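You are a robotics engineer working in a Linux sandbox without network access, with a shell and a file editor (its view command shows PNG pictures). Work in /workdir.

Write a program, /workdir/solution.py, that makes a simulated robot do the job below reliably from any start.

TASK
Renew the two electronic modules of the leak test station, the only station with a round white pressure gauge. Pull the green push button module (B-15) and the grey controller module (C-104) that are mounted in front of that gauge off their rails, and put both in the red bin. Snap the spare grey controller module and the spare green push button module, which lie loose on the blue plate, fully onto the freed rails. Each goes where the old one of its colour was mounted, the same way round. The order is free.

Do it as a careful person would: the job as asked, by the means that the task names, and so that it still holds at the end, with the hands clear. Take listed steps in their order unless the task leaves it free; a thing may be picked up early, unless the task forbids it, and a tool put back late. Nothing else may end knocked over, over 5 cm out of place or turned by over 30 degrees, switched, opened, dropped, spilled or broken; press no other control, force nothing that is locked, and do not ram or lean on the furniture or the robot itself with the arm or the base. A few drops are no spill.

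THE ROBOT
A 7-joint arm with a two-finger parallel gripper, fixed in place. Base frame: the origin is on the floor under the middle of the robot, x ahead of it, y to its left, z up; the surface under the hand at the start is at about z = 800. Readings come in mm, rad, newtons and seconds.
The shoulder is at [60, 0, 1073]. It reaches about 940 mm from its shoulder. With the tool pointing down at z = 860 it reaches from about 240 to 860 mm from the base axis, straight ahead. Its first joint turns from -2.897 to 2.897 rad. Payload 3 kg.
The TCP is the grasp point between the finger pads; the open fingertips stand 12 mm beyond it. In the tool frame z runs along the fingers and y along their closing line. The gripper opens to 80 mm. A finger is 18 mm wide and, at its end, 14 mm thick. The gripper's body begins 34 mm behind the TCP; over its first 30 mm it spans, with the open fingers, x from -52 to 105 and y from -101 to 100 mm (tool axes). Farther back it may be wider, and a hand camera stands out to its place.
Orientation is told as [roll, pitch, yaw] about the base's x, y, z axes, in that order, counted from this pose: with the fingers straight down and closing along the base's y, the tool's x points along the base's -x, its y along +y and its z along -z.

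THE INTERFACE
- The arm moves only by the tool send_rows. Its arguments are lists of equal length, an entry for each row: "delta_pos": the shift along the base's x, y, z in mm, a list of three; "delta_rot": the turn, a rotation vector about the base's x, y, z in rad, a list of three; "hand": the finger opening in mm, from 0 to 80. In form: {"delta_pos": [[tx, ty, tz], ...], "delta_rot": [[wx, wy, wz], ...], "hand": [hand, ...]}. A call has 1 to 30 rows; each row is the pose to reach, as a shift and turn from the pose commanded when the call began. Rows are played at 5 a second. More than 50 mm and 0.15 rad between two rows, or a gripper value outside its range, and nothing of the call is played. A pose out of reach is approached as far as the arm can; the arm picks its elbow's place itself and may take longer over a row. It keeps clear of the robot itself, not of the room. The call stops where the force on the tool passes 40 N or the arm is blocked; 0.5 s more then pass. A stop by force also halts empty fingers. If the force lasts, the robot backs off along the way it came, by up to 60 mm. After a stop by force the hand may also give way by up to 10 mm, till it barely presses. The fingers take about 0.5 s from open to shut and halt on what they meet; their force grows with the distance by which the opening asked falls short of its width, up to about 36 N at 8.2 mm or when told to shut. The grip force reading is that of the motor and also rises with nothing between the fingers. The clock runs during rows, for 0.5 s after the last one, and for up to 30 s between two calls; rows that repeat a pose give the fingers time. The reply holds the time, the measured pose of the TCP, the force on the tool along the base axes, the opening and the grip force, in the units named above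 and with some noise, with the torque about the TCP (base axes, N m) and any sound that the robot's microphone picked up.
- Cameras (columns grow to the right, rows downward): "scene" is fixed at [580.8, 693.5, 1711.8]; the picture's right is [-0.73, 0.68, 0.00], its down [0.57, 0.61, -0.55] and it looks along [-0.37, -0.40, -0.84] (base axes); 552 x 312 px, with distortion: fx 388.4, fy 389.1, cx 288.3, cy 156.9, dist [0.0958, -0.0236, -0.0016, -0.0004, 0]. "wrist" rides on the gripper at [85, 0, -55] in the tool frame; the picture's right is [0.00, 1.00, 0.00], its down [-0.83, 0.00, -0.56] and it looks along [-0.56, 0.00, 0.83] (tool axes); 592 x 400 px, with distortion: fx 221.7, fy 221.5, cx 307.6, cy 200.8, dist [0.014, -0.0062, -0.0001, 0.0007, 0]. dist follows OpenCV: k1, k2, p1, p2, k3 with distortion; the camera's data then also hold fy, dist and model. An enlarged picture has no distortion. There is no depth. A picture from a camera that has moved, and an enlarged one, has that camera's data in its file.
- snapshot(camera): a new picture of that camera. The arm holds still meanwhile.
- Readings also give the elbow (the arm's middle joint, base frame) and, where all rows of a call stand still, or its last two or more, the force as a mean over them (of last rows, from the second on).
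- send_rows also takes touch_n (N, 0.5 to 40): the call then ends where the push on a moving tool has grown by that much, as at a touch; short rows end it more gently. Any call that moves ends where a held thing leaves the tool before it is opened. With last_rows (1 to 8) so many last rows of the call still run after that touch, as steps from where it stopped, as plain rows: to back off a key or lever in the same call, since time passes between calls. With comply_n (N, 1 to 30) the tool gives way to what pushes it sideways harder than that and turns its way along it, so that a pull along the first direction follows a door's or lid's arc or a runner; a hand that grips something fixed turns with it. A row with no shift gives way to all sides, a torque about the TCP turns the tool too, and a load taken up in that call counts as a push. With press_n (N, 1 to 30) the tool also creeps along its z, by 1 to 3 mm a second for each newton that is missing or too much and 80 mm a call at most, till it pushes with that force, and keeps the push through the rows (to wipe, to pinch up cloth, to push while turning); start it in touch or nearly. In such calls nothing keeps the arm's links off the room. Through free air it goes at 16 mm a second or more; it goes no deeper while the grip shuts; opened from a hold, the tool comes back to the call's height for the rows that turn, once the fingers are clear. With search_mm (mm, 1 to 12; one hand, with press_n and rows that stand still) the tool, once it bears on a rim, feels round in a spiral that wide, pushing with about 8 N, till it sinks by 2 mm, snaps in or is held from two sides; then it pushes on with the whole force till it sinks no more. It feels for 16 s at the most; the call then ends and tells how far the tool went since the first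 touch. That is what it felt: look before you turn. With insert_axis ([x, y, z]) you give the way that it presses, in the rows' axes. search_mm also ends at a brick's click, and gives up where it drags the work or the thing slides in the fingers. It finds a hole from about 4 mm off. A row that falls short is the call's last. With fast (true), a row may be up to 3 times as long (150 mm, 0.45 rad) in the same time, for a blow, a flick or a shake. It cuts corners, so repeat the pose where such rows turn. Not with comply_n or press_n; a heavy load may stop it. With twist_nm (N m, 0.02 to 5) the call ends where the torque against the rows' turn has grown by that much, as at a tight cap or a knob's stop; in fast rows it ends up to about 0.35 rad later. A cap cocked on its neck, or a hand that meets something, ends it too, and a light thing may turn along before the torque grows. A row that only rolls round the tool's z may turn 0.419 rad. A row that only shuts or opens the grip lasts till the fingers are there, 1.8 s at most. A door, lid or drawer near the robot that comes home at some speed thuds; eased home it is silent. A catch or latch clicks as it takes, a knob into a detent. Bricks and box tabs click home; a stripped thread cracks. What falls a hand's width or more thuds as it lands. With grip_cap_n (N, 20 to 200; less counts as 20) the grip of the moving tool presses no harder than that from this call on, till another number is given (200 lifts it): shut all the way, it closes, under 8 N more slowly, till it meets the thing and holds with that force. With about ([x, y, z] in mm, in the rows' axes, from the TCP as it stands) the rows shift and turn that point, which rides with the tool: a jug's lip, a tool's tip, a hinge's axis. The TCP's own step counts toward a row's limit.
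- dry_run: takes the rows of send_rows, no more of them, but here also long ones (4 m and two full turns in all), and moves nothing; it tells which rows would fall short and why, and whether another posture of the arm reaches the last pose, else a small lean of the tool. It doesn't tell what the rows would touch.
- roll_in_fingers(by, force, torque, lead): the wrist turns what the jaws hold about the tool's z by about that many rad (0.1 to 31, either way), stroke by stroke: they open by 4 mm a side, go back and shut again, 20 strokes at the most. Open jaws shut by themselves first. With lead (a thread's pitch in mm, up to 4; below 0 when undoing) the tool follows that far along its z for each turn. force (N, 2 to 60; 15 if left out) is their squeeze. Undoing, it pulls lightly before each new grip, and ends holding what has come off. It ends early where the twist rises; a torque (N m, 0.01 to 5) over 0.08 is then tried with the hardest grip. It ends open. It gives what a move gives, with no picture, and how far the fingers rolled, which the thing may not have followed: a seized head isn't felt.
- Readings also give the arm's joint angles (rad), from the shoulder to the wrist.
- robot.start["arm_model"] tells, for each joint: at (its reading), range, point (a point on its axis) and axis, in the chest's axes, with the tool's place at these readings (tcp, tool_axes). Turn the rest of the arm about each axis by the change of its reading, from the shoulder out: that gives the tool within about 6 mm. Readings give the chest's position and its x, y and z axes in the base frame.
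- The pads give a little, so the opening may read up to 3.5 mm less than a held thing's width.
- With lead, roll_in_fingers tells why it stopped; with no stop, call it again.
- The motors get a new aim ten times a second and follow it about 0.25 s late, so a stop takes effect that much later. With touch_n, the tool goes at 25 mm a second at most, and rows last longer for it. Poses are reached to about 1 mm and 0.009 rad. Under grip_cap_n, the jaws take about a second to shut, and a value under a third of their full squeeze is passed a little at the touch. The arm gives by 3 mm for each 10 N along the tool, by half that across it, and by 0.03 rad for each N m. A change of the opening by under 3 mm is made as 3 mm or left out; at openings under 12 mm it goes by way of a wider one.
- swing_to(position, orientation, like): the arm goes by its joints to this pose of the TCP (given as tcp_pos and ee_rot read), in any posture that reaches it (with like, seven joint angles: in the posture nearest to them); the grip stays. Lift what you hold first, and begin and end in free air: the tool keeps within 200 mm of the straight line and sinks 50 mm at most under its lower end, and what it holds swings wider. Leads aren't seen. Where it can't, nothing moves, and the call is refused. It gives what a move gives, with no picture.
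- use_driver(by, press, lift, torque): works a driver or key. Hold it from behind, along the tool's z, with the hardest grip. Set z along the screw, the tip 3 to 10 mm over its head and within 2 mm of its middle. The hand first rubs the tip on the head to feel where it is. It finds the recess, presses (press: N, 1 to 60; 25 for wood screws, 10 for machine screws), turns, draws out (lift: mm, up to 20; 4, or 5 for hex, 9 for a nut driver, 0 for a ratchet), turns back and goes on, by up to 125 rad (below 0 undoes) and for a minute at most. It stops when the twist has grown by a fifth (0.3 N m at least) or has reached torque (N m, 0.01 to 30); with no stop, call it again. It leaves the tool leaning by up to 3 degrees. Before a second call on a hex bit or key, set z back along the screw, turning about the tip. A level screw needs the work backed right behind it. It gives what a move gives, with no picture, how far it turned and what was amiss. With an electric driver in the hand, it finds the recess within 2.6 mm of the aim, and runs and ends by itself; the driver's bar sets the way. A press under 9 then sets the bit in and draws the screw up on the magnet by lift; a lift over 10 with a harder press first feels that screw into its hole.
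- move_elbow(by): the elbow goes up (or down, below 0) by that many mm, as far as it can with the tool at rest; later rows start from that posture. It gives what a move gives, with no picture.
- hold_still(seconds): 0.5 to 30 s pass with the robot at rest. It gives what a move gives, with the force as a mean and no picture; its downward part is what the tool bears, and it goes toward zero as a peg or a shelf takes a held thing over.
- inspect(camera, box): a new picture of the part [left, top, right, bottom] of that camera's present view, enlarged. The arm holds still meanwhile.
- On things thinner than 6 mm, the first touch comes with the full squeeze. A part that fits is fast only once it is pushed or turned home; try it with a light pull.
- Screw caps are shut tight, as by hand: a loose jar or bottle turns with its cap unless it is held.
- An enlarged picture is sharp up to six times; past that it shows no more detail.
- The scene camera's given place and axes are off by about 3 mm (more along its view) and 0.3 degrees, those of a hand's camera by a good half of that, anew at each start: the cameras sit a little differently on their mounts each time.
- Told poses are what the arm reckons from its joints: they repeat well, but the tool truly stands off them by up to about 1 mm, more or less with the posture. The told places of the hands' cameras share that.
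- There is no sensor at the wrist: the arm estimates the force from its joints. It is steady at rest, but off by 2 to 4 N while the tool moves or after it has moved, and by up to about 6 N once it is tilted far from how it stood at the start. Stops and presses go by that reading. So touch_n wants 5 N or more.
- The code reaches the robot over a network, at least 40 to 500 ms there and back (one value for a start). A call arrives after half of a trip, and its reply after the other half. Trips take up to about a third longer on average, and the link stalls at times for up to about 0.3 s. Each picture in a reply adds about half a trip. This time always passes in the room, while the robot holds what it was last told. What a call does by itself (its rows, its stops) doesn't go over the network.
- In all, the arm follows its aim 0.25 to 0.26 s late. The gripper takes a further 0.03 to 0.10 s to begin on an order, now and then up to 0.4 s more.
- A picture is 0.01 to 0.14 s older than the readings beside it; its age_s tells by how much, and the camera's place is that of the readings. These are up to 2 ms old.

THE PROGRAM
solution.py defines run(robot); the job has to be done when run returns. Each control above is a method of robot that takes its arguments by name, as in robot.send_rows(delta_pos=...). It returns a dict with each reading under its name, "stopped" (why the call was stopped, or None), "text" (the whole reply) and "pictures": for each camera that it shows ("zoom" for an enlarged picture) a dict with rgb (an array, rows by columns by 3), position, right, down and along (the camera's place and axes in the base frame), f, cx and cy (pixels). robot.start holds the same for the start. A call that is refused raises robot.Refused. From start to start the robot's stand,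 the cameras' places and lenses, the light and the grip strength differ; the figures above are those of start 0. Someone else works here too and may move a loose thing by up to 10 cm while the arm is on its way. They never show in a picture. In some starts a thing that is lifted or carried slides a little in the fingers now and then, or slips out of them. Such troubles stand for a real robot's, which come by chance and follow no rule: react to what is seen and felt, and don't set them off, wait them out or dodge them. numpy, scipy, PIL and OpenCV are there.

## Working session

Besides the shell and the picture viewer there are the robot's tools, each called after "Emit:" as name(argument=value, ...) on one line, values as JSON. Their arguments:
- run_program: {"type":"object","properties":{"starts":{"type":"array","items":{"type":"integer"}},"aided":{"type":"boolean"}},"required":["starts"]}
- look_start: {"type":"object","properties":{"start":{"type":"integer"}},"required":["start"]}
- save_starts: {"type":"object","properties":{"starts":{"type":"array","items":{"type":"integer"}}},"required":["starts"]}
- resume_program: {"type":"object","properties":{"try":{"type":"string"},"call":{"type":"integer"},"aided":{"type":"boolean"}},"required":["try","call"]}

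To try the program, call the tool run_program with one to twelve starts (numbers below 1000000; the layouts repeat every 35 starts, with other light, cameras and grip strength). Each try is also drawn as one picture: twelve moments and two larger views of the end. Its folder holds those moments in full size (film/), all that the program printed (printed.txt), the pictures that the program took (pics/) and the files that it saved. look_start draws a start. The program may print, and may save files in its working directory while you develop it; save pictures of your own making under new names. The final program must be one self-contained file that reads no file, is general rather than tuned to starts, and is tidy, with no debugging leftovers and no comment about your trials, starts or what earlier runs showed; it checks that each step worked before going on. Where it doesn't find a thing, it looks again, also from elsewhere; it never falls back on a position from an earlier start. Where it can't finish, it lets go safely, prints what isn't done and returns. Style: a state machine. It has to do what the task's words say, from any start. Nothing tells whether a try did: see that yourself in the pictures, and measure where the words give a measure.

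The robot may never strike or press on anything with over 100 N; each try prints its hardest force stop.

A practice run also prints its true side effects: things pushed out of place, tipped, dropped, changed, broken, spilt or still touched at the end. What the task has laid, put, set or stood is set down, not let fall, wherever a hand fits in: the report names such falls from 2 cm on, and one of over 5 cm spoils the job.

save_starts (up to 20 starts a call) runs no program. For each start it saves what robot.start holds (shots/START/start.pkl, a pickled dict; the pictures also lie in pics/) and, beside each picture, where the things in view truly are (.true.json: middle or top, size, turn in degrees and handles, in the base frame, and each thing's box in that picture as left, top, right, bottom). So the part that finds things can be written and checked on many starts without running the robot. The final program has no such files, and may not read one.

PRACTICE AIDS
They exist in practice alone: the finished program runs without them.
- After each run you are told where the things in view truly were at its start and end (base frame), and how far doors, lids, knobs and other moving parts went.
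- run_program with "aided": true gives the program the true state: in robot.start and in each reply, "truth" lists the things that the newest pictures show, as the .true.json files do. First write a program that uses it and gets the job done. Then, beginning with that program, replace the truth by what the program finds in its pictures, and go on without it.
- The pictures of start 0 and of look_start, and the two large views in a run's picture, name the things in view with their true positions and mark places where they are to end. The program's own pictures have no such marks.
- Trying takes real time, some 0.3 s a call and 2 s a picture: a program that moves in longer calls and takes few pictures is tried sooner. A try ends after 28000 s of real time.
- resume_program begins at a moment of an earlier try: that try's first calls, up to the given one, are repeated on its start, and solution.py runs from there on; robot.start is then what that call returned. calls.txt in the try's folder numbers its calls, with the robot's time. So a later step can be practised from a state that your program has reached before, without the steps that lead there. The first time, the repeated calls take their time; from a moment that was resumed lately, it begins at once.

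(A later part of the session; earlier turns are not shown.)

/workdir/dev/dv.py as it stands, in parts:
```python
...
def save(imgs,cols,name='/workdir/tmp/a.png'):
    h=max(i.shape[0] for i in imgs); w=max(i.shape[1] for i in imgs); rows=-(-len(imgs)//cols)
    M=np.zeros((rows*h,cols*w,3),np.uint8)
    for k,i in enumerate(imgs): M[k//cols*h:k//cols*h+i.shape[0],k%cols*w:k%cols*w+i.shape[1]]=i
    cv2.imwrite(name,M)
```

Emit:
run_program(starts=[164,165,166,167,168,169,170,171,172,173,174,175])

```text
start 164: the program ran to its end; ended at 459 s after 179 calls; force stops 0; side effects: none; picture: runs/043_start164/film.png
truly, at the start (base frame, mm): leak test button rail middle [379.0, 603.0, 878.0], turned -45.0 degrees; push button module middle [377.0, 601.0, 901.0], turned -45.0 degrees; reject bin middle [392.0, 209.0, 862.0], turned -135.0 degrees; leak test controller rail middle [298.0, 653.0, 878.0], turned -45.0 degrees; controller module middle [294.0, 649.0, 917.0], turned -45.0 degrees; spare stop button middle [248.0, 376.0, 843.0], slid to -0.0 (shut 0.0, open 3.0); gauging run switch middle [549.0, 450.0, 963.0], turned to 70.0 degrees (shut 0.0, open 70.0); gauging data plug middle [478.0, 467.0, 917.0], turned -45.0 degrees; gauging data cable middle [418.0, 425.0, 855.0]; spare start button middle [232.0, 392.0, 843.0], slid to -0.0 (shut 0.0, open 3.0); push button module middle [254.0, 382.0, 825.0], turned -45.0 degrees; gauging start button middle [585.0, 414.0, 920.0], slid to -0.0 (shut 0.0, open 3.0); controller module middle [539.0, 461.0, 917.0], turned -45.0 degrees; gauging stop button middle [601.0, 398.0, 920.0], slid to -0.0 (shut 0.0, open 3.0); spare run switch middle [163.0, 467.0, 887.0], turned to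 0.0 degrees (shut 0.0, open 70.0); push button module middle [607.0, 404.0, 901.0], turned -45.0 degrees
truly, at the end (base frame, mm): push button module middle [341.0, 227.0, 829.0], turned -133.0 degrees; reject bin middle [392.0, 209.0, 862.0], turned -135.0 degrees; leak test controller rail middle [298.0, 653.0, 878.0], turned -45.0 degrees; controller module middle [417.0, 167.0, 839.0], turned -141.0 degrees; spare run switch middle [303.0, 638.0, 963.0], turned to 0.0 degrees (shut 0.0, open 70.0); leak test stop button middle [335.0, 233.0, 848.0], slid to -0.0 (shut 0.0, open 3.0); leak test start button middle [350.0, 250.0, 848.0], slid to -0.0 (shut 0.0, open 3.0); spare stop button middle [371.0, 595.0, 919.0], slid to -0.0 (shut 0.0, open 3.0); gauging data plug middle [478.0, 467.0, 917.0], turned -45.0 degrees; spare start button middle [355.0, 611.0, 919.0], slid to -0.0 (shut 0.0, open 3.0); leak test data plug middle [233.0, 655.0, 917.0], turned -45.0 degrees; gauging data cable middle [418.0, 425.0, 855.0]
truly, parts that move: spare stop button slides from 0 (shut) to 3 (open) mm: -0 at the start, -0 to -0 on the way, -0 at the end; gauging run switch turns from 0 (shut) to 70 (open) degrees: 70 at the start, 70 to 70 on the way, 70 at the end; spare start button slides from 0 (shut) to 3 (open) mm: -0 at the start, -0 to -0 on the way, -0 at the end; gauging start button slides from 0 (shut) to 3 (open) mm: -0 at the start, -0 to -0 on the way, -0 at the end; gauging stop button slides from 0 (shut) to 3 (open) mm: -0 at the start, -0 to -0 on the way, -0 at the end; spare run switch turns from 0 (shut) to 70 (open) degrees: 0 at the start, 0 to 0 on the way, 0 at the end; leak test run switch turns from 0 (shut) to 70 (open) degrees: 70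 at the start, 70 to 70 on the way, 70 at the end; leak test start button slides from 0 (shut) to 3 (open) mm: -0 at the start, -0 to -0 on the way, -0 at the end
The old controller module slipped out of the fingers.
Both modules are renewed.

start 165: the program ran to its end; ended at 260 s after 141 calls; force stops 0; side effects: none; picture: runs/043_start165/film.png
truly, at the start (base frame, mm): push button module middle [692.0, 108.0, 901.0], turned -90.0 degrees; reject bin middle [425.0, -180.0, 862.0], turned 180.0 degrees; controller module middle [667.0, 200.0, 917.0], turned -90.0 degrees; spare run switch middle [446.0, 165.0, 887.0], turned to 0.0 degrees (shut 0.0, open 70.0); controller module middle [447.0, 180.0, 841.0], turned -90.0 degrees; leak test data plug middle [628.0, 248.0, 917.0], turned -90.0 degrees
truly, at the end (base frame, mm): push button module middle [401.0, -139.0, 829.0], turned -178.0 degrees; reject bin middle [425.0, -180.0, 862.0], turned 180.0 degrees; leak test controller rail middle [673.0, 200.0, 878.0], turned -90.0 degrees; controller module middle [426.0, -239.0, 845.0], turned -179.0 degrees; spare run switch middle [666.0, 185.0, 963.0], turned to 0.0 degrees (shut 0.0, open 70.0); leak test stop button middle [400.0, -130.0, 848.0], slid to -0.0 (shut 0.0, open 3.0); leak test start button middle [423.0, -130.0, 848.0], slid to -0.0 (shut 0.0, open 3.0); spare stop button middle [683.0, 108.0, 919.0], slid to -0.0 (shut 0.0, open 3.0); gauging data plug middle [668.0, -58.0, 917.0], turned -90.0 degrees; spare start button middle [683.0, 131.0, 919.0], slid to -0.0 (shut 0.0, open 3.0); gauging data cable middle [596.0, -45.0, 855.0]; leak test data plug middle [628.0, 248.0, 917.0], turned -90.0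 degrees
truly, parts that move: spare run switch turns from 0 (shut) to 70 (open) degrees: 0 at the start, 0 to 0 on the way, 0 at the end; leak test run switch turns from 0 (shut) to 70 (open) degrees: 70 at the start, 70 to 70 on the way, 70 at the end; leak test start button slides from 0 (shut) to 3 (open) mm: -0 at the start, -0 to -0 on the way, -0 at the end; leak test stop button slides from 0 (shut) to 3 (open) mm: -0 at the start, -0 to -0 on the way, -0 at the end; pressure knob turns from 0 (shut) to 270 (open) degrees: 225 at the start, 225 to 225 on the way, 225 at the end; gauging run switch turns from 0 (shut) to 70 (open) degrees: 70 at the start, 70 to 70 on the way, 70 at the end; test ram slides from 0 (shut) to 36 (open) mm: -0 at the start, -0 to -0 on the way, -0 at the end; spare start button slides from 0 (shut) to 3 (open) mm: -0 at the start, -0 to -0 on the way, -0 at the end
Both modules are renewed.

start 166: the program ran to its end; ended at 291 s after 150 calls; force stops 0; side effects: none; picture: runs/043_start166/film.png
truly, at the start (base frame, mm): push button module middle [377.0, 601.0, 901.0], turned -45.0 degrees; reject bin middle [392.0, 209.0, 862.0], turned -135.0 degrees; controller module middle [295.0, 649.0, 917.0], turned -45.0 degrees; spare run switch middle [163.0, 467.0, 887.0], turned to 0.0 degrees (shut 0.0, open 70.0); controller module middle [153.0, 479.0, 841.0], turned -45.0 degrees
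truly, at the end (base frame, mm): push button module middle [340.0, 228.0, 829.0], turned -133.0 degrees; reject bin middle [392.0, 209.0, 862.0], turned -135.0 degrees; leak test controller rail middle [299.0, 653.0, 878.0], turned -45.0 degrees; controller module middle [423.0, 191.0, 845.0], turned 44.0 degrees; spare run switch middle [304.0, 638.0, 963.0], turned to 0.0 degrees (shut 0.0, open 70.0); leak test stop button middle [334.0, 234.0, 848.0], slid to -0.0 (shut 0.0, open 3.0); leak test start button middle [350.0, 251.0, 848.0], slid to -0.0 (shut 0.0, open 3.0); spare stop button middle [371.0, 595.0, 919.0], slid to -0.0 (shut 0.0, open 3.0); leak test run switch middle [434.0, 201.0, 891.0], turned to 70.0 degrees (shut 0.0, open 70.0); gauging data plug middle [478.0, 467.0, 917.0], turned -45.0 degrees; spare start button middle [354.0, 611.0, 919.0], slid to -0.0 (shut 0.0, open 3.0); leak test data plug middle [233.0, 655.0, 917.0], turned -45.0 degrees; gauging data cable middle [418.0, 425.0, 855.0]
truly, parts that move: spare run switch turns from 0 (shut) to 70 (open) degrees: 0 at the start, 0 to 0 on the way, 0 at the end; spare start button slides from 0 (shut) to 3 (open) mm: -0 at the start, -0 to -0 on the way, -0 at the end; leak test run switch turns from 0 (shut) to 70 (open) degrees: 70 at the start, 70 to 70 on the way, 70 at the end; leak test start button slides from 0 (shut) to 3 (open) mm: -0 at the start, -0 to -0 on the way, -0 at the end; leak test stop button slides from 0 (shut) to 3 (open) mm: -0 at the start, -0 to -0 on the way, -0 at the end; pressure knob turns from 0 (shut) to 270 (open) degrees: 225 at the start, 225 to 225 on the way, 225 at the end; gauging run switch turns from 0 (shut) to 70 (open) degrees: 70 at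 the start, 70 to 70 on the way, 70 at the end; test ram slides from 0 (shut) to 36 (open) mm: -0 at the start, -0 to -0 on the way, -0 at the end
Both modules are renewed.

start 167: the program ran to its end; ended at 417 s after 169 calls; force stops 0; side effects: none; picture: runs/043_start167/film.png
truly, at the start (base frame, mm): leak test button rail middle [695.0, 108.0, 878.0], turned -90.0 degrees; push button module middle [692.0, 108.0, 901.0], turned -90.0 degrees; reject bin middle [425.0, -180.0, 862.0], turned -180.0 degrees; controller module middle [667.0, 200.0, 917.0], turned -90.0 degrees; spare run switch middle [446.0, 165.0, 887.0], turned to 0.0 degrees (shut 0.0, open 70.0); leak test run switch middle [666.0, 185.0, 963.0], turned to 70.0 degrees (shut 0.0, open 70.0); spare start button middle [441.0, 63.0, 843.0], slid to -0.0 (shut 0.0, open 3.0); spare stop button middle [441.0, 40.0, 843.0], slid to -0.0 (shut 0.0, open 3.0); leak test stop button middle [683.0, 108.0, 920.0], slid to -0.0 (shut 0.0, open 3.0); leak test start button middle [683.0, 131.0, 920.0], slid to -0.0 (shut 0.0, open 3.0); controller module middle [447.0, 180.0, 841.0], turned -90.0 degrees; leak test data plug middle [628.0, 248.0, 917.0], turned -90.0 degrees; push button module middle [449.0, 40.0, 825.0], turned -90.0 degrees; gauging data plug middle [668.0, -58.0, 917.0], turned -90.0 degrees; gauging data cable middle [596.0, -45.0, 855.0]; gauging run switch middle [706.0, -121.0, 963.0], turned to 70.0 degrees (shut 0.0, open 70.0)
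truly, at the end (base frame, mm): leak test button rail middle [695.0, 108.0, 878.0], turned -90.0 degrees; push button module middle [402.0, -122.0, 829.0], turned -175.0 degrees; reject bin middle [425.0, -180.0, 862.0], turned 180.0 degrees; leak test controller rail middle [673.0, 201.0, 878.0], turned -90.0 degrees; controller module middle [426.0, -214.0, 845.0], turned -179.0 degrees; spare run switch middle [666.0, 186.0, 963.0], turned to 0.0 degrees (shut 0.0, open 70.0); leak test stop button middle [401.0, -114.0, 848.0], slid to -0.0 (shut 0.0, open 3.0); leak test start button middle [424.0, -112.0, 848.0], slid to -0.0 (shut 0.0, open 3.0); leak test run switch middle [411.0, -213.0, 891.0], turned to 70.0 degrees (shut 0.0, open 70.0); spare stop button middle [683.0, 108.0, 919.0], slid to -0.0 (shut 0.0, open 3.0); spare start button middle [683.0, 131.0, 919.0], slid to -0.0 (shut 0.0, open 3.0); gauging data plug middle [668.0, -58.0, 917.0], turned -90.0 degrees; leak test data plug middle [628.0, 248.0, 917.0], turned -90.0 degrees; gauging data cable middle [596.0, -45.0, 855.0]
truly, parts that move: spare run switch turns from 0 (shut) to 70 (open) degrees: 0 at the start, 0 to 0 on the way, 0 at the end; leak test run switch turns from 0 (shut) to 70 (open) degrees: 70 at the start, 70 to 70 on the way, 70 at the end; spare start button slides from 0 (shut) to 3 (open) mm: -0 at the start, -0 to -0 on the way, -0 at the end; spare stop button slides from 0 (shut) to 3 (open) mm: -0 at the start, -0 to -0 on the way, -0 at the end; leak test stop button slides from 0 (shut) to 3 (open) mm: -0 at the start, -0 to -0 on the way, -0 at the end; leak test start button slides from 0 (shut) to 3 (open) mm: -0 at the start, -0 to -0 on the way, -0 at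 the end; gauging run switch turns from 0 (shut) to 70 (open) degrees: 70 at the start, 70 to 70 on the way, 70 at the end; pressure knob turns from 0 (shut) to 270 (open) degrees: 225 at the start, 225 to 225 on the way, 225 at the end
The spare push button module slipped out of the fingers.
Both modules are renewed.

start 168: the program ran to its end; ended at 328 s after 145 calls; force stops 0; side effects: none; picture: runs/043_start168/film.png
truly, at the start (base frame, mm): leak test button rail middle [380.0, 603.0, 878.0], turned -45.0 degrees; push button module middle [377.0, 601.0, 901.0], turned -45.0 degrees; reject bin middle [392.0, 209.0, 862.0], turned -135.0 degrees; controller module middle [295.0, 649.0, 917.0], turned -45.0 degrees; spare run switch middle [163.0, 467.0, 887.0], turned to 0.0 degrees (shut 0.0, open 70.0); leak test data plug middle [233.0, 655.0, 917.0], turned -45.0 degrees; leak test run switch middle [304.0, 637.0, 963.0], turned to 70.0 degrees (shut 0.0, open 70.0); controller module middle [153.0, 479.0, 841.0], turned -45.0 degrees; leak test data cable middle [215.0, 617.0, 847.0]; spare start button middle [232.0, 392.0, 843.0], slid to -0.0 (shut 0.0, open 3.0); leak test start button middle [355.0, 611.0, 920.0], slid to -0.0 (shut 0.0, open 3.0); spare stop button middle [248.0, 375.0, 843.0], slid to -0.0 (shut 0.0, open 3.0); leak test stop button middle [371.0, 595.0, 920.0], slid to -0.0 (shut 0.0, open 3.0); push button module middle [254.0, 381.0, 825.0], turned -45.0 degrees; gauging data cable middle [418.0, 425.0, 855.0]
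truly, at the end (base frame, mm): leak test button rail middle [380.0, 603.0, 878.0], turned -45.0 degrees; push button module middle [340.0, 228.0, 829.0], turned -133.0 degrees; reject bin middle [392.0, 209.0, 862.0], turned -135.0 degrees; leak test controller rail middle [299.0, 653.0, 878.0], turned -45.0 degrees; controller module middle [423.0, 193.0, 845.0], turned 45.0 degrees; spare run switch middle [304.0, 638.0, 963.0], turned to 0.0 degrees (shut 0.0, open 70.0); leak test stop button middle [334.0, 234.0, 848.0], slid to -0.0 (shut 0.0, open 3.0); leak test start button middle [350.0, 251.0, 848.0], slid to -0.0 (shut 0.0, open 3.0); spare stop button middle [371.0, 595.0, 919.0], slid to -0.0 (shut 0.0, open 3.0); leak test run switch middle [434.0, 203.0, 891.0], turned to 70.0 degrees (shut 0.0, open 70.0); gauging data plug middle [478.0, 467.0, 917.0], turned -45.0 degrees; spare start button middle [354.0, 611.0, 919.0], slid to -0.0 (shut 0.0, open 3.0); gauging data cable middle [418.0, 425.0, 855.0]; leak test data plug middle [233.0, 655.0, 917.0], turned -45.0 degrees
truly, parts that move: spare run switch turns from 0 (shut) to 70 (open) degrees: 0 at the start, 0 to 0 on the way, 0 at the end; leak test run switch turns from 0 (shut) to 70 (open) degrees: 70 at the start, 70 to 70 on the way, 70 at the end; spare start button slides from 0 (shut) to 3 (open) mm: -0 at the start, -0 to -0 on the way, -0 at the end; leak test start button slides from 0 (shut) to 3 (open) mm: -0 at the start, -0 to -0 on the way, -0 at the end; spare stop button slides from 0 (shut) to 3 (open) mm: -0 at the start, -0 to -0 on the way, -0 at the end; leak test stop button slides from 0 (shut) to 3 (open) mm: -0 at the start, -0 to -0 on the way, -0 at the end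; pressure knob turns from 0 (shut) to 270 (open) degrees: 225 at the start, 225 to 225 on the way, 225 at the end; gauging run switch turns from 0 (shut) to 70 (open) degrees: 70 at the start, 70 to 70 on the way, 70 at the end
Both modules are renewed.

start 169: the program ran to its end; ended at 301 s after 145 calls; force stops 0; side effects: none; picture: runs/043_start169/film.png
truly, at the start (base frame, mm): push button module middle [377.0, 601.0, 901.0], turned -45.0 degrees; reject bin middle [392.0, 209.0, 862.0], turned -135.0 degrees; controller module middle [294.0, 649.0, 917.0], turned -45.0 degrees; leak test run switch middle [304.0, 638.0, 963.0], turned to 70.0 degrees (shut 0.0, open 70.0); leak test data plug middle [233.0, 655.0, 917.0], turned -45.0 degrees; spare run switch middle [163.0, 467.0, 887.0], turned to 0.0 degrees (shut 0.0, open 70.0); leak test start button middle [355.0, 611.0, 920.0], slid to -0.0 (shut 0.0, open 3.0); leak test stop button middle [371.0, 595.0, 920.0], slid to -0.0 (shut 0.0, open 3.0); controller module middle [153.0, 479.0, 841.0], turned -45.0 degrees; leak test data cable middle [215.0, 617.0, 847.0]; spare start button middle [232.0, 392.0, 843.0], slid to -0.0 (shut 0.0, open 3.0); gauging data plug middle [478.0, 467.0, 917.0], turned -45.0 degrees; spare stop button middle [248.0, 376.0, 843.0], slid to -0.0 (shut 0.0, open 3.0); pressure knob middle [446.0, 805.0, 1080.0], turned to 225.0 degrees (shut 0.0, open 270.0); valve lead middle [462.0, 687.0, 939.0]; push button module middle [254.0, 382.0, 825.0], turned -45.0 degrees
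truly, at the end (base frame, mm): push button module middle [342.0, 229.0, 829.0], turned -133.0 degrees; reject bin middle [392.0, 209.0, 862.0], turned -135.0 degrees; leak test controller rail middle [298.0, 653.0, 878.0], turned -45.0 degrees; controller module middle [411.0, 187.0, 845.0], turned -134.0 degrees; spare run switch middle [304.0, 638.0, 963.0], turned to 0.0 degrees (shut 0.0, open 70.0); leak test stop button middle [336.0, 234.0, 848.0], slid to -0.0 (shut 0.0, open 3.0); leak test start button middle [352.0, 251.0, 848.0], slid to -0.0 (shut 0.0, open 3.0); leak test run switch middle [400.0, 177.0, 891.0], turned to 70.0 degrees (shut 0.0, open 70.0); spare stop button middle [371.0, 595.0, 920.0], slid to -0.0 (shut 0.0, open 3.0); gauging data plug middle [478.0, 467.0, 917.0], turned -45.0 degrees; spare start button middle [354.0, 611.0, 920.0], slid to -0.0 (shut 0.0, open 3.0); leak test data plug middle [233.0, 655.0, 917.0], turned -45.0 degrees; gauging data cable middle [418.0, 425.0, 855.0]
truly, parts that move: leak test run switch turns from 0 (shut) to 70 (open) degrees: 70 at the start, 70 to 70 on the way, 70 at the end; spare run switch turns from 0 (shut) to 70 (open) degrees: 0 at the start, 0 to 0 on the way, 0 at the end; leak test start button slides from 0 (shut) to 3 (open) mm: -0 at the start, -0 to -0 on the way, -0 at the end; leak test stop button slides from 0 (shut) to 3 (open) mm: -0 at the start, -0 to -0 on the way, -0 at the end; spare start button slides from 0 (shut) to 3 (open) mm: -0 at the start, -0 to -0 on the way, -0 at the end; spare stop button slides from 0 (shut) to 3 (open) mm: -0 at the start, -0 to -0 on the way, -0 at the end; pressure knob turns from 0 (shut) to 270 (open) degrees: 225 at the start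, 225 to 225 on the way, 225 at the end; gauging run switch turns from 0 (shut) to 70 (open) degrees: 70 at the start, 70 to 70 on the way, 70 at the end
Both modules are renewed.

start 170: the program ran to its end; ended at 1012 s after 415 calls; force stops 1, the hardest at 40 N; side effects: none; picture: runs/043_start170/film.png
truly, at the start (base frame, mm): leak test button rail middle [380.0, 603.0, 878.0], turned -45.0 degrees; push button module middle [377.0, 601.0, 901.0], turned -45.0 degrees; reject bin middle [392.0, 209.0, 862.0], turned -135.0 degrees; leak test controller rail middle [299.0, 653.0, 878.0], turned -45.0 degrees; controller module middle [295.0, 649.0, 917.0], turned -45.0 degrees; gauging run switch middle [549.0, 449.0, 963.0], turned to 70.0 degrees (shut 0.0, open 70.0); gauging start button middle [585.0, 414.0, 920.0], slid to -0.0 (shut 0.0, open 3.0); gauging stop button middle [601.0, 397.0, 920.0], slid to -0.0 (shut 0.0, open 3.0); gauging data plug middle [478.0, 467.0, 917.0], turned -45.0 degrees; controller module middle [539.0, 461.0, 917.0], turned -45.0 degrees; light sensor stand middle [700.0, 349.0, 1021.0], turned -45.0 degrees; push button module middle [607.0, 403.0, 901.0], turned -45.0 degrees; gauging data cable middle [418.0, 425.0, 855.0]
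truly, at the end (base frame, mm): leak test button rail middle [380.0, 603.0, 878.0], turned -45.0 degrees; push button module middle [346.0, 222.0, 829.0], turned -133.0 degrees; reject bin middle [392.0, 209.0, 862.0], turned -135.0 degrees; leak test controller rail middle [299.0, 653.0, 878.0], turned -45.0 degrees; controller module middle [424.0, 171.0, 845.0], turned -134.0 degrees; spare stop button middle [152.0, 463.0, 843.0], slid to -0.0 (shut 0.0, open 3.0); spare start button middle [137.0, 481.0, 843.0], slid to -0.0 (shut 0.0, open 3.0); leak test stop button middle [340.0, 228.0, 848.0], slid to -0.0 (shut 0.0, open 3.0); spare run switch middle [331.0, 652.0, 967.0], turned to 0.0 degrees (shut 0.0, open 70.0); leak test start button middle [355.0, 245.0, 848.0], slid to -0.0 (shut 0.0, open 3.0); push button module middle [158.0, 469.0, 825.0], turned -50.0 degrees; gauging data plug middle [478.0, 467.0, 917.0], turned -45.0 degrees; leak test run switch middle [413.0, 161.0, 891.0], turned to 70.0 degrees (shut 0.0, open 70.0); leak test data plug middle [233.0, 655.0, 917.0], turned -45.0 degrees; gauging data cable middle [418.0, 425.0, 855.0]
truly, parts that move: gauging run switch turns from 0 (shut) to 70 (open) degrees: 70 at the start, 70 to 70 on the way, 70 at the end; gauging start button slides from 0 (shut) to 3 (open) mm: -0 at the start, -0 to -0 on the way, -0 at the end; gauging stop button slides from 0 (shut) to 3 (open) mm: -0 at the start, -0 to -0 on the way, -0 at the end; leak test run switch turns from 0 (shut) to 70 (open) degrees: 70 at the start, 70 to 70 on the way, 70 at the end; leak test start button slides from 0 (shut) to 3 (open) mm: -0 at the start, -0 to -0 on the way, -0 at the end; leak test stop button slides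 from 0 (shut) to 3 (open) mm: -0 at the start, -0 to -0 on the way, -0 at the end; pressure knob turns from 0 (shut) to 270 (open) degrees: 225 at the start, 225 to 225 on the way, 225 at the end; spare run switch turns from 0 (shut) to 70 (open) degrees: 0 at the start, 0 to 0 on the way, 0 at the end
The spare push button module slipped out of the fingers.
seat_spare: stopped in row 12: the force on the tool passed its limit at 40 N (the readings are from after the stop); the commanded pose is now the measured one
The spare push button module slipped out of the fingers.
Giving up: approach keeps failing.
Not done: the spare push button module is not on its rail.

start 171: the program ran to its end; ended at 286 s after 142 calls; force stops 0; side effects: none; picture: runs/043_start171/film.png
truly, at the start (base frame, mm): push button module middle [377.0, 601.0, 901.0], turned -45.0 degrees; reject bin middle [392.0, 209.0, 862.0], turned -135.0 degrees; controller module middle [294.0, 649.0, 917.0], turned -45.0 degrees; spare run switch middle [163.0, 467.0, 887.0], turned to 0.0 degrees (shut 0.0, open 70.0); controller module middle [153.0, 479.0, 841.0], turned -45.0 degrees
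truly, at the end (base frame, mm): push button module middle [340.0, 227.0, 829.0], turned -133.0 degrees; reject bin middle [392.0, 209.0, 862.0], turned -135.0 degrees; leak test controller rail middle [298.0, 653.0, 878.0], turned -45.0 degrees; controller module middle [422.0, 193.0, 845.0], turned 45.0 degrees; spare run switch middle [303.0, 637.0, 963.0], turned to 0.0 degrees (shut 0.0, open 70.0); leak test stop button middle [334.0, 233.0, 848.0], slid to -0.0 (shut 0.0, open 3.0); leak test start button middle [350.0, 250.0, 848.0], slid to -0.0 (shut 0.0, open 3.0); spare stop button middle [370.0, 596.0, 919.0], slid to -0.0 (shut 0.0, open 3.0); leak test run switch middle [433.0, 202.0, 891.0], turned to 70.0 degrees (shut 0.0, open 70.0); gauging data plug middle [478.0, 467.0, 917.0], turned -45.0 degrees; spare start button middle [354.0, 612.0, 919.0], slid to -0.0 (shut 0.0, open 3.0); gauging data cable middle [418.0, 425.0, 855.0]; leak test data plug middle [233.0, 655.0, 917.0], turned -45.0 degrees
truly, parts that move: spare run switch turns from 0 (shut) to 70 (open) degrees: 0 at the start, 0 to 0 on the way, 0 at the end; spare stop button slides from 0 (shut) to 3 (open) mm: -0 at the start, -0 to -0 on the way, -0 at the end; spare start button slides from 0 (shut) to 3 (open) mm: -0 at the start, -0 to -0 on the way, -0 at the end; leak test run switch turns from 0 (shut) to 70 (open) degrees: 70 at the start, 70 to 70 on the way, 70 at the end; leak test start button slides from 0 (shut) to 3 (open) mm: -0 at the start, -0 to -0 on the way, -0 at the end; leak test stop button slides from 0 (shut) to 3 (open) mm: -0 at the start, -0 to -0 on the way, -0 at the end; pressure knob turns from 0 (shut) to 270 (open) degrees: 225 at the start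, 225 to 225 on the way, 225 at the end; gauging run switch turns from 0 (shut) to 70 (open) degrees: 70 at the start, 70 to 70 on the way, 70 at the end
Both modules are renewed.

start 172: the program ran to its end; ended at 275 s after 145 calls; force stops 0; side effects: none; picture: runs/043_start172/film.png
truly, at the start (base frame, mm): leak test button rail middle [379.0, 603.0, 878.0], turned -45.0 degrees; push button module middle [377.0, 601.0, 901.0], turned -45.0 degrees; reject bin middle [392.0, 209.0, 862.0], turned -135.0 degrees; controller module middle [294.0, 649.0, 917.0], turned -45.0 degrees; spare run switch middle [163.0, 467.0, 887.0], turned to 0.0 degrees (shut 0.0, open 70.0); leak test run switch middle [304.0, 638.0, 963.0], turned to 70.0 degrees (shut 0.0, open 70.0); spare start button middle [232.0, 392.0, 843.0], slid to -0.0 (shut 0.0, open 3.0); spare stop button middle [248.0, 376.0, 843.0], slid to -0.0 (shut 0.0, open 3.0); controller module middle [153.0, 479.0, 841.0], turned -45.0 degrees; leak test data plug middle [233.0, 655.0, 917.0], turned -45.0 degrees; leak test stop button middle [371.0, 595.0, 920.0], slid to -0.0 (shut 0.0, open 3.0); leak test start button middle [355.0, 611.0, 920.0], slid to -0.0 (shut 0.0, open 3.0); push button module middle [254.0, 382.0, 825.0], turned -45.0 degrees; gauging data plug middle [478.0, 467.0, 917.0], turned -45.0 degrees; gauging data cable middle [418.0, 425.0, 855.0]
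truly, at the end (base frame, mm): leak test button rail middle [379.0, 603.0, 878.0], turned -45.0 degrees; push button module middle [341.0, 228.0, 829.0], turned -133.0 degrees; reject bin middle [392.0, 209.0, 862.0], turned -135.0 degrees; leak test controller rail middle [298.0, 653.0, 878.0], turned -45.0 degrees; controller module middle [417.0, 195.0, 845.0], turned 45.0 degrees; spare run switch middle [303.0, 638.0, 963.0], turned to 0.0 degrees (shut 0.0, open 70.0); leak test stop button middle [335.0, 234.0, 848.0], slid to -0.0 (shut 0.0, open 3.0); leak test start button middle [351.0, 251.0, 848.0], slid to -0.0 (shut 0.0, open 3.0); leak test run switch middle [428.0, 205.0, 891.0], turned to 70.0 degrees (shut 0.0, open 70.0); spare stop button middle [371.0, 595.0, 920.0], slid to -0.0 (shut 0.0, open 3.0); gauging data plug middle [478.0, 467.0, 917.0], turned -45.0 degrees; spare start button middle [355.0, 611.0, 920.0], slid to -0.0 (shut 0.0, open 3.0); gauging data cable middle [418.0, 425.0, 855.0]; leak test data plug middle [233.0, 655.0, 917.0], turned -45.0 degrees
truly, parts that move: spare run switch turns from 0 (shut) to 70 (open) degrees: 0 at the start, 0 to 0 on the way, 0 at the end; leak test run switch turns from 0 (shut) to 70 (open) degrees: 70 at the start, 70 to 70 on the way, 70 at the end; spare start button slides from 0 (shut) to 3 (open) mm: -0 at the start, -0 to -0 on the way, -0 at the end; spare stop button slides from 0 (shut) to 3 (open) mm: -0 at the start, -0 to -0 on the way, -0 at the end; leak test stop button slides from 0 (shut) to 3 (open) mm: -0 at the start, -0 to -0 on the way, -0 at the end; leak test start button slides from 0 (shut) to 3 (open) mm: -0 at the start, -0 to -0 on the way, -0 at the end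; pressure knob turns from 0 (shut) to 270 (open) degrees: 225 at the start, 225 to 225 on the way, 225 at the end; gauging run switch turns from 0 (shut) to 70 (open) degrees: 70 at the start, 70 to 70 on the way, 70 at the end
Both modules are renewed.

start 173: the program ran to its end; ended at 309 s after 147 calls; force stops 0; side effects: none; picture: runs/043_start173/film.png
truly, at the start (base frame, mm): push button module middle [377.0, 601.0, 901.0], turned -45.0 degrees; reject bin middle [392.0, 209.0, 862.0], turned -135.0 degrees; controller module middle [295.0, 649.0, 917.0], turned -45.0 degrees; leak test run switch middle [304.0, 637.0, 963.0], turned to 70.0 degrees (shut 0.0, open 70.0); leak test stop button middle [371.0, 595.0, 920.0], slid to -0.0 (shut 0.0, open 3.0); leak test start button middle [355.0, 611.0, 920.0], slid to -0.0 (shut 0.0, open 3.0); spare run switch middle [163.0, 467.0, 887.0], turned to 0.0 degrees (shut 0.0, open 70.0); leak test data plug middle [233.0, 655.0, 917.0], turned -45.0 degrees; gauging data plug middle [478.0, 467.0, 917.0], turned -45.0 degrees; spare start button middle [232.0, 392.0, 843.0], slid to -0.0 (shut 0.0, open 3.0); controller module middle [153.0, 479.0, 841.0], turned -45.0 degrees; spare stop button middle [248.0, 375.0, 843.0], slid to -0.0 (shut 0.0, open 3.0); leak test data cable middle [215.0, 617.0, 847.0]; gauging run switch middle [549.0, 449.0, 963.0], turned to 70.0 degrees (shut 0.0, open 70.0); gauging data cable middle [418.0, 425.0, 855.0]; valve lead middle [462.0, 687.0, 939.0]
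truly, at the end (base frame, mm): push button module middle [340.0, 226.0, 829.0], turned -133.0 degrees; reject bin middle [392.0, 209.0, 862.0], turned -135.0 degrees; leak test controller rail middle [299.0, 653.0, 878.0], turned -45.0 degrees; controller module middle [425.0, 206.0, 845.0], turned 45.0 degrees; spare run switch middle [304.0, 638.0, 963.0], turned to 0.0 degrees (shut 0.0, open 70.0); leak test stop button middle [334.0, 232.0, 848.0], slid to -0.0 (shut 0.0, open 3.0); leak test start button middle [350.0, 249.0, 848.0], slid to -0.0 (shut 0.0, open 3.0); leak test run switch middle [437.0, 216.0, 891.0], turned to 70.0 degrees (shut 0.0, open 70.0); spare stop button middle [371.0, 596.0, 920.0], slid to -0.0 (shut 0.0, open 3.0); gauging data plug middle [478.0, 467.0, 917.0], turned -45.0 degrees; spare start button middle [354.0, 612.0, 920.0], slid to -0.0 (shut 0.0, open 3.0); gauging data cable middle [418.0, 425.0, 855.0]; leak test data plug middle [233.0, 655.0, 917.0], turned -45.0 degrees
truly, parts that move: leak test run switch turns from 0 (shut) to 70 (open) degrees: 70 at the start, 70 to 70 on the way, 70 at the end; leak test stop button slides from 0 (shut) to 3 (open) mm: -0 at the start, -0 to -0 on the way, -0 at the end; leak test start button slides from 0 (shut) to 3 (open) mm: -0 at the start, -0 to -0 on the way, -0 at the end; spare run switch turns from 0 (shut) to 70 (open) degrees: 0 at the start, 0 to 0 on the way, 0 at the end; spare start button slides from 0 (shut) to 3 (open) mm: -0 at the start, -0 to -0 on the way, -0 at the end; spare stop button slides from 0 (shut) to 3 (open) mm: -0 at the start, -0 to -0 on the way, -0 at the end; gauging run switch turns from 0 (shut) to 70 (open) degrees: 70 at the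 start, 70 to 70 on the way, 70 at the end; pressure knob turns from 0 (shut) to 270 (open) degrees: 225 at the start, 225 to 225 on the way, 225 at the end
Both modules are renewed.

start 174: the program ran to its end; ended at 37 s after 26 calls; force stops 0; side effects: none; picture: runs/043_start174/film.png
truly, at the start (base frame, mm): push button module middle [377.0, 601.0, 901.0], turned -45.0 degrees; reject bin middle [392.0, 209.0, 862.0], turned -135.0 degrees; controller module middle [294.0, 649.0, 917.0], turned -45.0 degrees; spare run switch middle [163.0, 467.0, 887.0], turned to 0.0 degrees (shut 0.0, open 70.0); controller module middle [153.0, 479.0, 841.0], turned -45.0 degrees; leak test data plug middle [233.0, 655.0, 917.0], turned -45.0 degrees; leak test run switch middle [304.0, 638.0, 963.0], turned to 70.0 degrees (shut 0.0, open 70.0); leak test data cable middle [215.0, 617.0, 847.0]
truly, at the end (base frame, mm): push button module middle [377.0, 601.0, 901.0], turned -45.0 degrees; reject bin middle [392.0, 209.0, 862.0], turned -135.0 degrees; controller module middle [294.0, 649.0, 917.0], turned -45.0 degrees; spare run switch middle [163.0, 467.0, 887.0], turned to 0.0 degrees (shut 0.0, open 70.0); controller module middle [153.0, 479.0, 841.0], turned -45.0 degrees; leak test data plug middle [233.0, 655.0, 917.0], turned -45.0 degrees; leak test run switch middle [304.0, 638.0, 963.0], turned to 70.0 degrees (shut 0.0, open 70.0); leak test data cable middle [215.0, 617.0, 847.0]
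truly, parts that move: spare run switch turns from 0 (shut) to 70 (open) degrees: 0 at the start, 0 to 0 on the way, 0 at the end; leak test run switch turns from 0 (shut) to 70 (open) degrees: 70 at the start, 70 to 70 on the way, 70 at the end
Giving up: the old push button module was not found in front of the gauge.
Not done: the old push button module is not in the bin.
Not done: the spare push button module is not on its rail.
Not done: the old controller module is not in the bin.
Not done: the spare controller module is not on its rail.

start 175: the program ran to its end; ended at 423 s after 195 calls; force stops 0; side effects: none; picture: runs/043_start175/film.png
truly, at the start (base frame, mm): push button module middle [342.0, 565.0, 901.0], turned -45.0 degrees; reject bin middle [357.0, 173.0, 862.0], turned -135.0 degrees; controller module middle [259.0, 613.0, 917.0], turned -45.0 degrees; leak test run switch middle [269.0, 602.0, 963.0], turned to 70.0 degrees (shut 0.0, open 70.0); leak test stop button middle [336.0, 559.0, 920.0], slid to -0.0 (shut 0.0, open 3.0); spare run switch middle [128.0, 432.0, 887.0], turned to 0.0 degrees (shut 0.0, open 70.0); leak test start button middle [320.0, 576.0, 920.0], slid to -0.0 (shut 0.0, open 3.0); gauging data plug middle [443.0, 431.0, 917.0], turned -45.0 degrees; leak test data plug middle [198.0, 619.0, 917.0], turned -45.0 degrees; gauging run switch middle [514.0, 414.0, 963.0], turned to 70.0 degrees (shut 0.0, open 70.0); spare start button middle [197.0, 356.0, 843.0], slid to -0.0 (shut 0.0, open 3.0); spare stop button middle [213.0, 340.0, 843.0], slid to -0.0 (shut 0.0, open 3.0); gauging data cable middle [383.0, 389.0, 855.0]; controller module middle [118.0, 443.0, 841.0],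 turned -45.0 degrees; push button module middle [219.0, 346.0, 825.0], turned -45.0 degrees; controller module middle [504.0, 425.0, 917.0], turned -45.0 degrees
truly, at the end (base frame, mm): push button module middle [306.0, 195.0, 829.0], turned -133.0 degrees; reject bin middle [357.0, 173.0, 862.0], turned -135.0 degrees; leak test controller rail middle [263.0, 618.0, 878.0], turned -45.0 degrees; controller module middle [389.0, 126.0, 845.0], turned -134.0 degrees; spare run switch middle [268.0, 603.0, 963.0], turned to 0.0 degrees (shut 0.0, open 70.0); leak test stop button middle [300.0, 200.0, 848.0], slid to -0.0 (shut 0.0, open 3.0); leak test start button middle [316.0, 217.0, 848.0], slid to -0.0 (shut 0.0, open 3.0); spare stop button middle [335.0, 560.0, 920.0], slid to -0.0 (shut 0.0, open 3.0); gauging data plug middle [443.0, 431.0, 917.0], turned -45.0 degrees; spare start button middle [319.0, 576.0, 920.0], slid to -0.0 (shut 0.0, open 3.0); leak test data plug middle [198.0, 619.0, 917.0], turned -45.0 degrees; gauging data cable middle [383.0, 389.0, 855.0]
truly, parts that move: leak test run switch turns from 0 (shut) to 70 (open) degrees: 70 at the start, 70 to 70 on the way, 70 at the end; leak test stop button slides from 0 (shut) to 3 (open) mm: -0 at the start, -0 to -0 on the way, -0 at the end; spare run switch turns from 0 (shut) to 70 (open) degrees: 0 at the start, 0 to 0 on the way, 0 at the end; leak test start button slides from 0 (shut) to 3 (open) mm: -0 at the start, -0 to -0 on the way, -0 at the end; gauging run switch turns from 0 (shut) to 70 (open) degrees: 70 at the start, 70 to 70 on the way, 70 at the end; spare start button slides from 0 (shut) to 3 (open) mm: -0 at the start, -0 to -0 on the way, -0 at the end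; spare stop button slides from 0 (shut) to 3 (open) mm: -0 at the start, -0 to -0 on the way, -0 at the end; pressure knob turns from 0 (shut) to 270 (open) degrees: 225 at the start, 225 to 225 on the way, 225 at the end
The spare push button module slipped out of the fingers.
Both modules are renewed.
```

```bash
cd /workdir; cp solution.py final_043.py; cat runs/043_start174/calls.txt | tr '\n' ';'; sed -n 140,261p dev/p3_vision.py; python3 - <<'E'
from PIL import Image
import glob, json
fs=sorted(glob.glob('runs/043_start174/pics/*.png'))
print([f[-13:] for f in fs])
fs=fs[2:14]
W,H=420,285
im=Image.new('RGB',(4*W,3*H))
for i,f in enumerate(fs):
    a=Image.open(f).convert('RGB'); a.thumbnail((W,H)); im.paste(a,((i%4)*W,(i//4)*H))
im.save('tmp/a.png')
E
```

```text
1 0.8 s send_rows;2 1.6 s send_rows;3 1.7 s snapshot;4 3.3 s snapshot;5 3.5 s inspect;6 4.5 s send_rows;7 5.3 s send_rows;8 5.4 s inspect;9 12.1 s inspect;10 12.5 s inspect;11 12.8 s inspect;12 13.9 s send_rows;13 14.7 s send_rows;14 14.8 s inspect;15 21.8 s inspect;16 22.1 s inspect;17 22.5 s inspect;18 23.5 s send_rows;19 24.3 s send_rows;20 24.4 s inspect;21 32.1 s inspect;22 32.4 s inspect;23 32.8 s inspect;24 34.4 s send_rows;25 35.8 s send_rows;26 36.6 s send_rows;        self.area = self.cell.prod() * scale ** 2
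        image = tone(cv2.resize(view.rgb, size, interpolation=cv2.INTER_AREA))
        bins = np.int32((image - tone(0)) / .2)
        counts = np.zeros((16, 16, 16))
        np.add.at(counts, tuple(bins.T), 1 / (size.prod() * .2 ** 3))
        common = gaussian_filter(counts, .6)[tuple(bins.T)].T + .02
        suits = {colour: np.log(.2 + .8 * likelihood(image, colour) / common).clip(max=2)
                 for colour in {part.colour for part in shape.parts}}
        maps = [suits[part.colour] for part in shape.parts]
        gy, gx = np.gradient(image, axis=(0, 1))
        energy = np.sum(gx * gx + gy * gy, 2) + .08 ** 2
        maps += [gaussian_filter(np.sum(term, 2) / energy, .6) for term in (gx * gx - gy * gy, 2 * gx * gy)]
        rays = view.rays(self.pixels(self.grid((0, 0), size)))
        free = (view.blocked_at(rays) * -rays[:, 2] > view.pose.p[2] - ground - 25).reshape(size).T
        self.maps = np.pad(np.float32(maps) * free, [(0, 0)] + [(self.MARGIN, self.MARGIN)] * 2)

    @staticmethod
    def grid(low, high):
        return np.mgrid[low[0]:high[0], low[1]:high[1]].reshape(2, -1).T

    def pixels(self, cells):
        return (cells + .5) * self.cell - .5

    def cells(self, pixels):
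        return np.int32(np.floor((pixels + .5) / self.cell))

    def slide(self, pose, span):
        """Slides the shape level by up to span mm to where it suits best; gives the score and the pose."""
        shape, view, middle = self.shape, self.view, pose(self.shape.middle)
        reach = min(int(span / self.cell[0] / view.scale(middle)), self.MARGIN // 2 - 1)
        outline = self.cells(view.project(pose(shape.corners)).clip(-reach * self.cell, view.size + reach * self.cell))
        cells = self.grid(outline.min(0), outline.max(0))
        depth, parts = view.cast(shape, pose, view.rays(self.pixels(cells)))
        cells, parts = cells[np.isfinite(depth)], parts[np.isfinite(depth)]
        _, pixels, normals = visible_edges(shape, pose, view)
        edges = self.cells(pixels)
        windows = np.lib.stride_tricks.sliding_window_view(self.maps, (2 * reach + 1,) * 2, (1, 2))
        (u, v), (eu, ev) = cells.T + self.MARGIN - reach, edges.T + self.MARGIN - reach
        nx, ny = np.float32(normals.T)
        colour = windows[parts, v, u].sum(0) * self.area
        lines = (np.tensordot(nx * nx - ny * ny, windows[-2, ev, eu], 1)
                 + np.tensordot(2 * nx * ny, windows[-1, ev, eu], 1)) * shape.spacing
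        scores = colour / 12 + lines
        shift = np.array(np.unravel_index(scores.argmax(), scores.shape))[::-1] - reach
        return scores.max(), pose.shifted(view.at_height(view.project(middle) + shift * self.cell, middle[2]) - middle)

    def climb(self, pose, axes):
        """Improves a pose by small turns about the given axes and steps along the line of sight."""
        score, pose = self.slide(pose, 30)
        for size in (1, 1, .5):
            for axis in [None, *axes]:
                middle = pose(self.shape.middle)
                trials = [pose.shifted(.04 * step * (self.view.pose.p - middle)) if axis is None
                          else pose.turned(.16 * step * axis, middle) for step in (-size, size)]
                score, pose = max([(score, pose)] + [self.slide(trial, 15) for trial in trials],
                                  key=lambda trial: trial[0])
        return score, pose


def search(shape, view, spots, rotations, upright):
    """The likeliest poses of a shape that rests within half a tile of one of the spots, best first."""
    def best_poses(trials, most):
        return distinct([pose for _, pose in sorted(trials, key=lambda trial: -trial[0])], alike, most)

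    def alike(a, b):
        return np.linalg.norm(a(shape.middle) - b(shape.middle)) < 45 and a.near(b, np.inf, .4)

    spots = [spot for spot in spots if view.shows(spot + Z * shape.middle[2])]
    if not spots:
        return []
    evidence = Evidence(shape, view, spots)
    trials = [evidence.slide(shape.stood(R, spot), .55 * TILE) for spot in spots for R in rotations]
    axes, most = ([Z], 12) if upright else ([Z, X, Y], 40)
    return best_poses([evidence.climb(pose, axes) for pose in best_poses(trials, most)], 20)


DIAL_WIDTH = 39.5
Dial = namedtuple('Dial', 'merit place marked')


def dials(view):
    """Round white patches with a darker hub, best first, placed by their size as if they were the gauge."""
    pale = view.rgb.min(2)
    cells = np.dstack(np.meshgrid(*[np.linspace(-1.4, 1.4, 57)] * 2))
    ring = np.linalg.norm(cells, axis=2)
    found = []
    for level in range(50, 230, 10):
        for contour in cv2.findContours(np.uint8(pale > level), cv2.RETR_LIST, cv2.CHAIN_APPROX_NONE)[0]:
            if len(contour) < 24:
                continue
            centre, axes, angle = cv2.fitEllipse(contour)
            if not min(axes) > max(8, .5 * max(axes)):
                continue
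            stretch = turn(Z * np.radians(angle))[:2, :2] * axes / 2
            rough = np.std(np.linalg.norm((contour[:, 0] - centre) @ np.linalg.inv(stretch).T, axis=1))
            if rough > .07:
                continue
            disc = cv2.remap(pale, np.float32(cells @ stretch.T + centre), None, cv2.INTER_LINEAR)
            disc = disc / max(np.percentile(disc[ring < .85], 75), 1)
            rim, hub = np.median(disc[(ring > 1.15) & (ring < 1.4)]), disc[ring < .2].min()
            rays = view.rays(contour[::1 + len(contour) // 80, 0])
            rays /= np.linalg.norm(rays, axis=1)[:, None]
            distance = DIAL_WIDTH / (np.arccos((rays @ rays.T).min()) + .5 / view.focus[0])
            if rim < .7 and hub < .9 and 200 < distance < 1000:
                marks = cv2.connectedComponents(np.uint8((disc < .8) & (ring < .8)))[0] - 1
                place = view.pose.p + distance * unit(view.rays(np.array(centre)))
                marked = marks >= 4 and hub < .7 and np.median(disc[ring < .8]) > .85
                found.append(Dial(2 - rim - hub - 10 * rough, place, marked))
    return distinct(sorted(found, key=lambda dial: -dial.merit),
                    lambda a, b: np.linalg.norm(view.project(a.place) - view.project(b.place)) <= 10)


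def plate_points(view, z):
    """Points of the largest blue area in the view, taken to lie at height z."""
    red, green, blue = np.moveaxis(tone(cv2.blur(view.rgb, (3, 3))), 2, 0)
    mask = cv2.morphologyEx(np.uint8((blue - red > .8) & (blue - green > .25)), cv2.MORPH_OPEN, np.ones((5, 5)))
    count, labels, stats, _ = cv2.connectedComponentsWithStats(mask)
    if count < 2:
        return np.zeros((0, 3))
    return view.at_height(np.argwhere(labels == 1 + stats[1:, cv2.CC_STAT_AREA].argmax())[:, ::-1], z)


['000_scene.png', '000_wrist.png', '003_wrist.png', '004_wrist.png', '/005_zoom.png', '/009_zoom.png', '/010_zoom.png', '/012_zoom.png', '/013_zoom.png', '/016_zoom.png', '/017_zoom.png', '/019_zoom.png', '/020_zoom.png', '/023_zoom.png', '/024_zoom.png', '/026_zoom.png', '/027_zoom.png']
```

View /workdir/tmp/a.png

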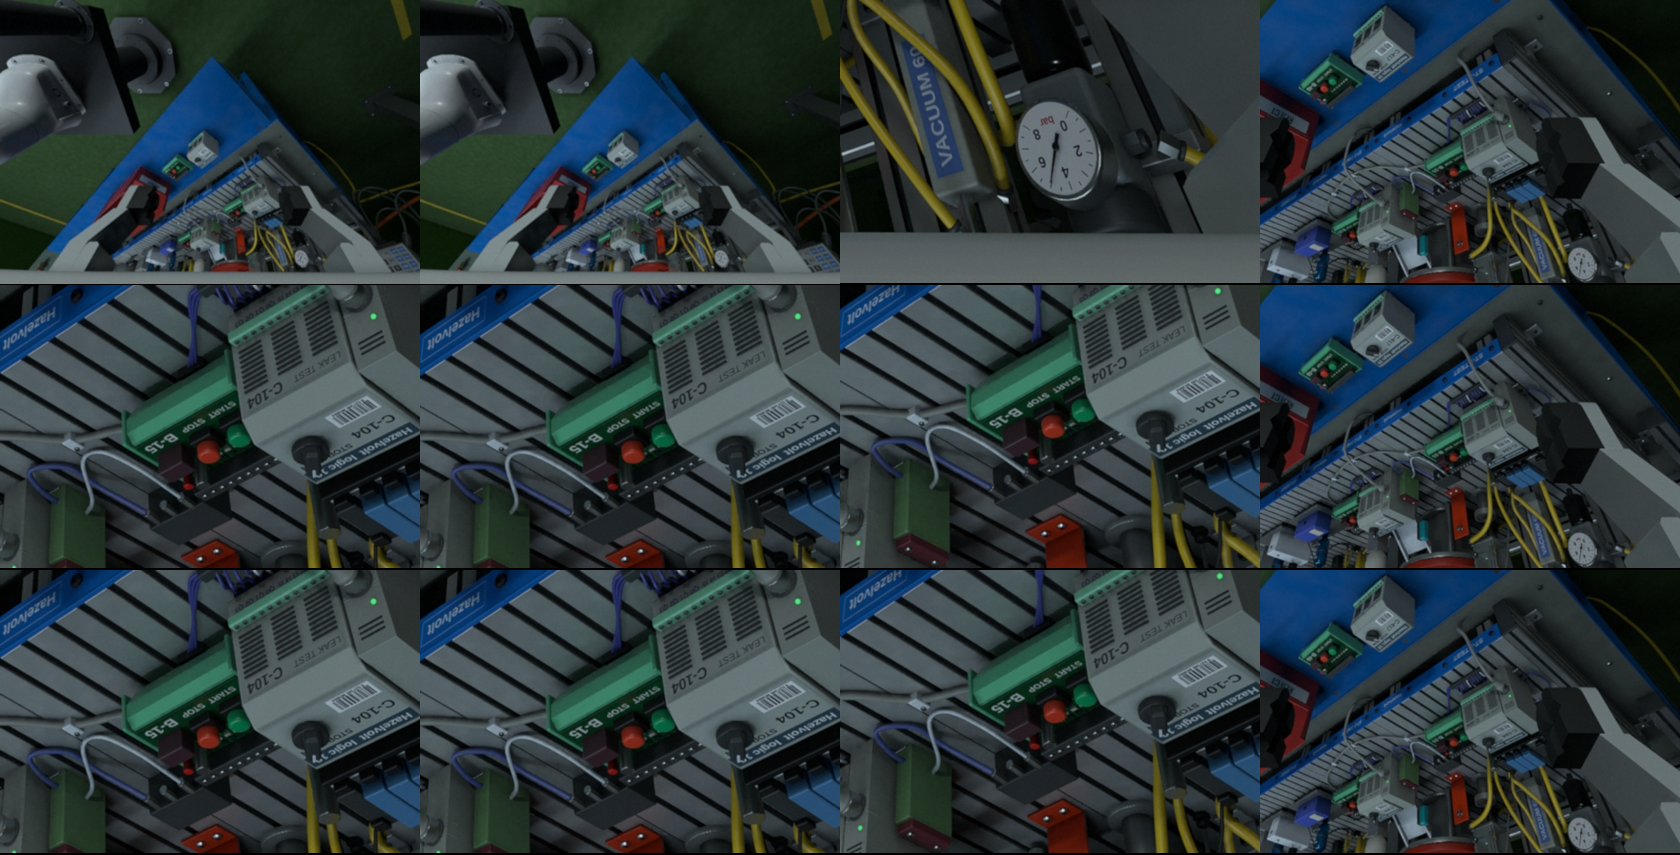

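Emit:
save_starts(starts=[174,170])

```text
shots/174: start.pkl, pics/000_scene.true.json, pics/000_wrist.true.json
shots/170: start.pkl, pics/000_scene.true.json, pics/000_wrist.true.json
```

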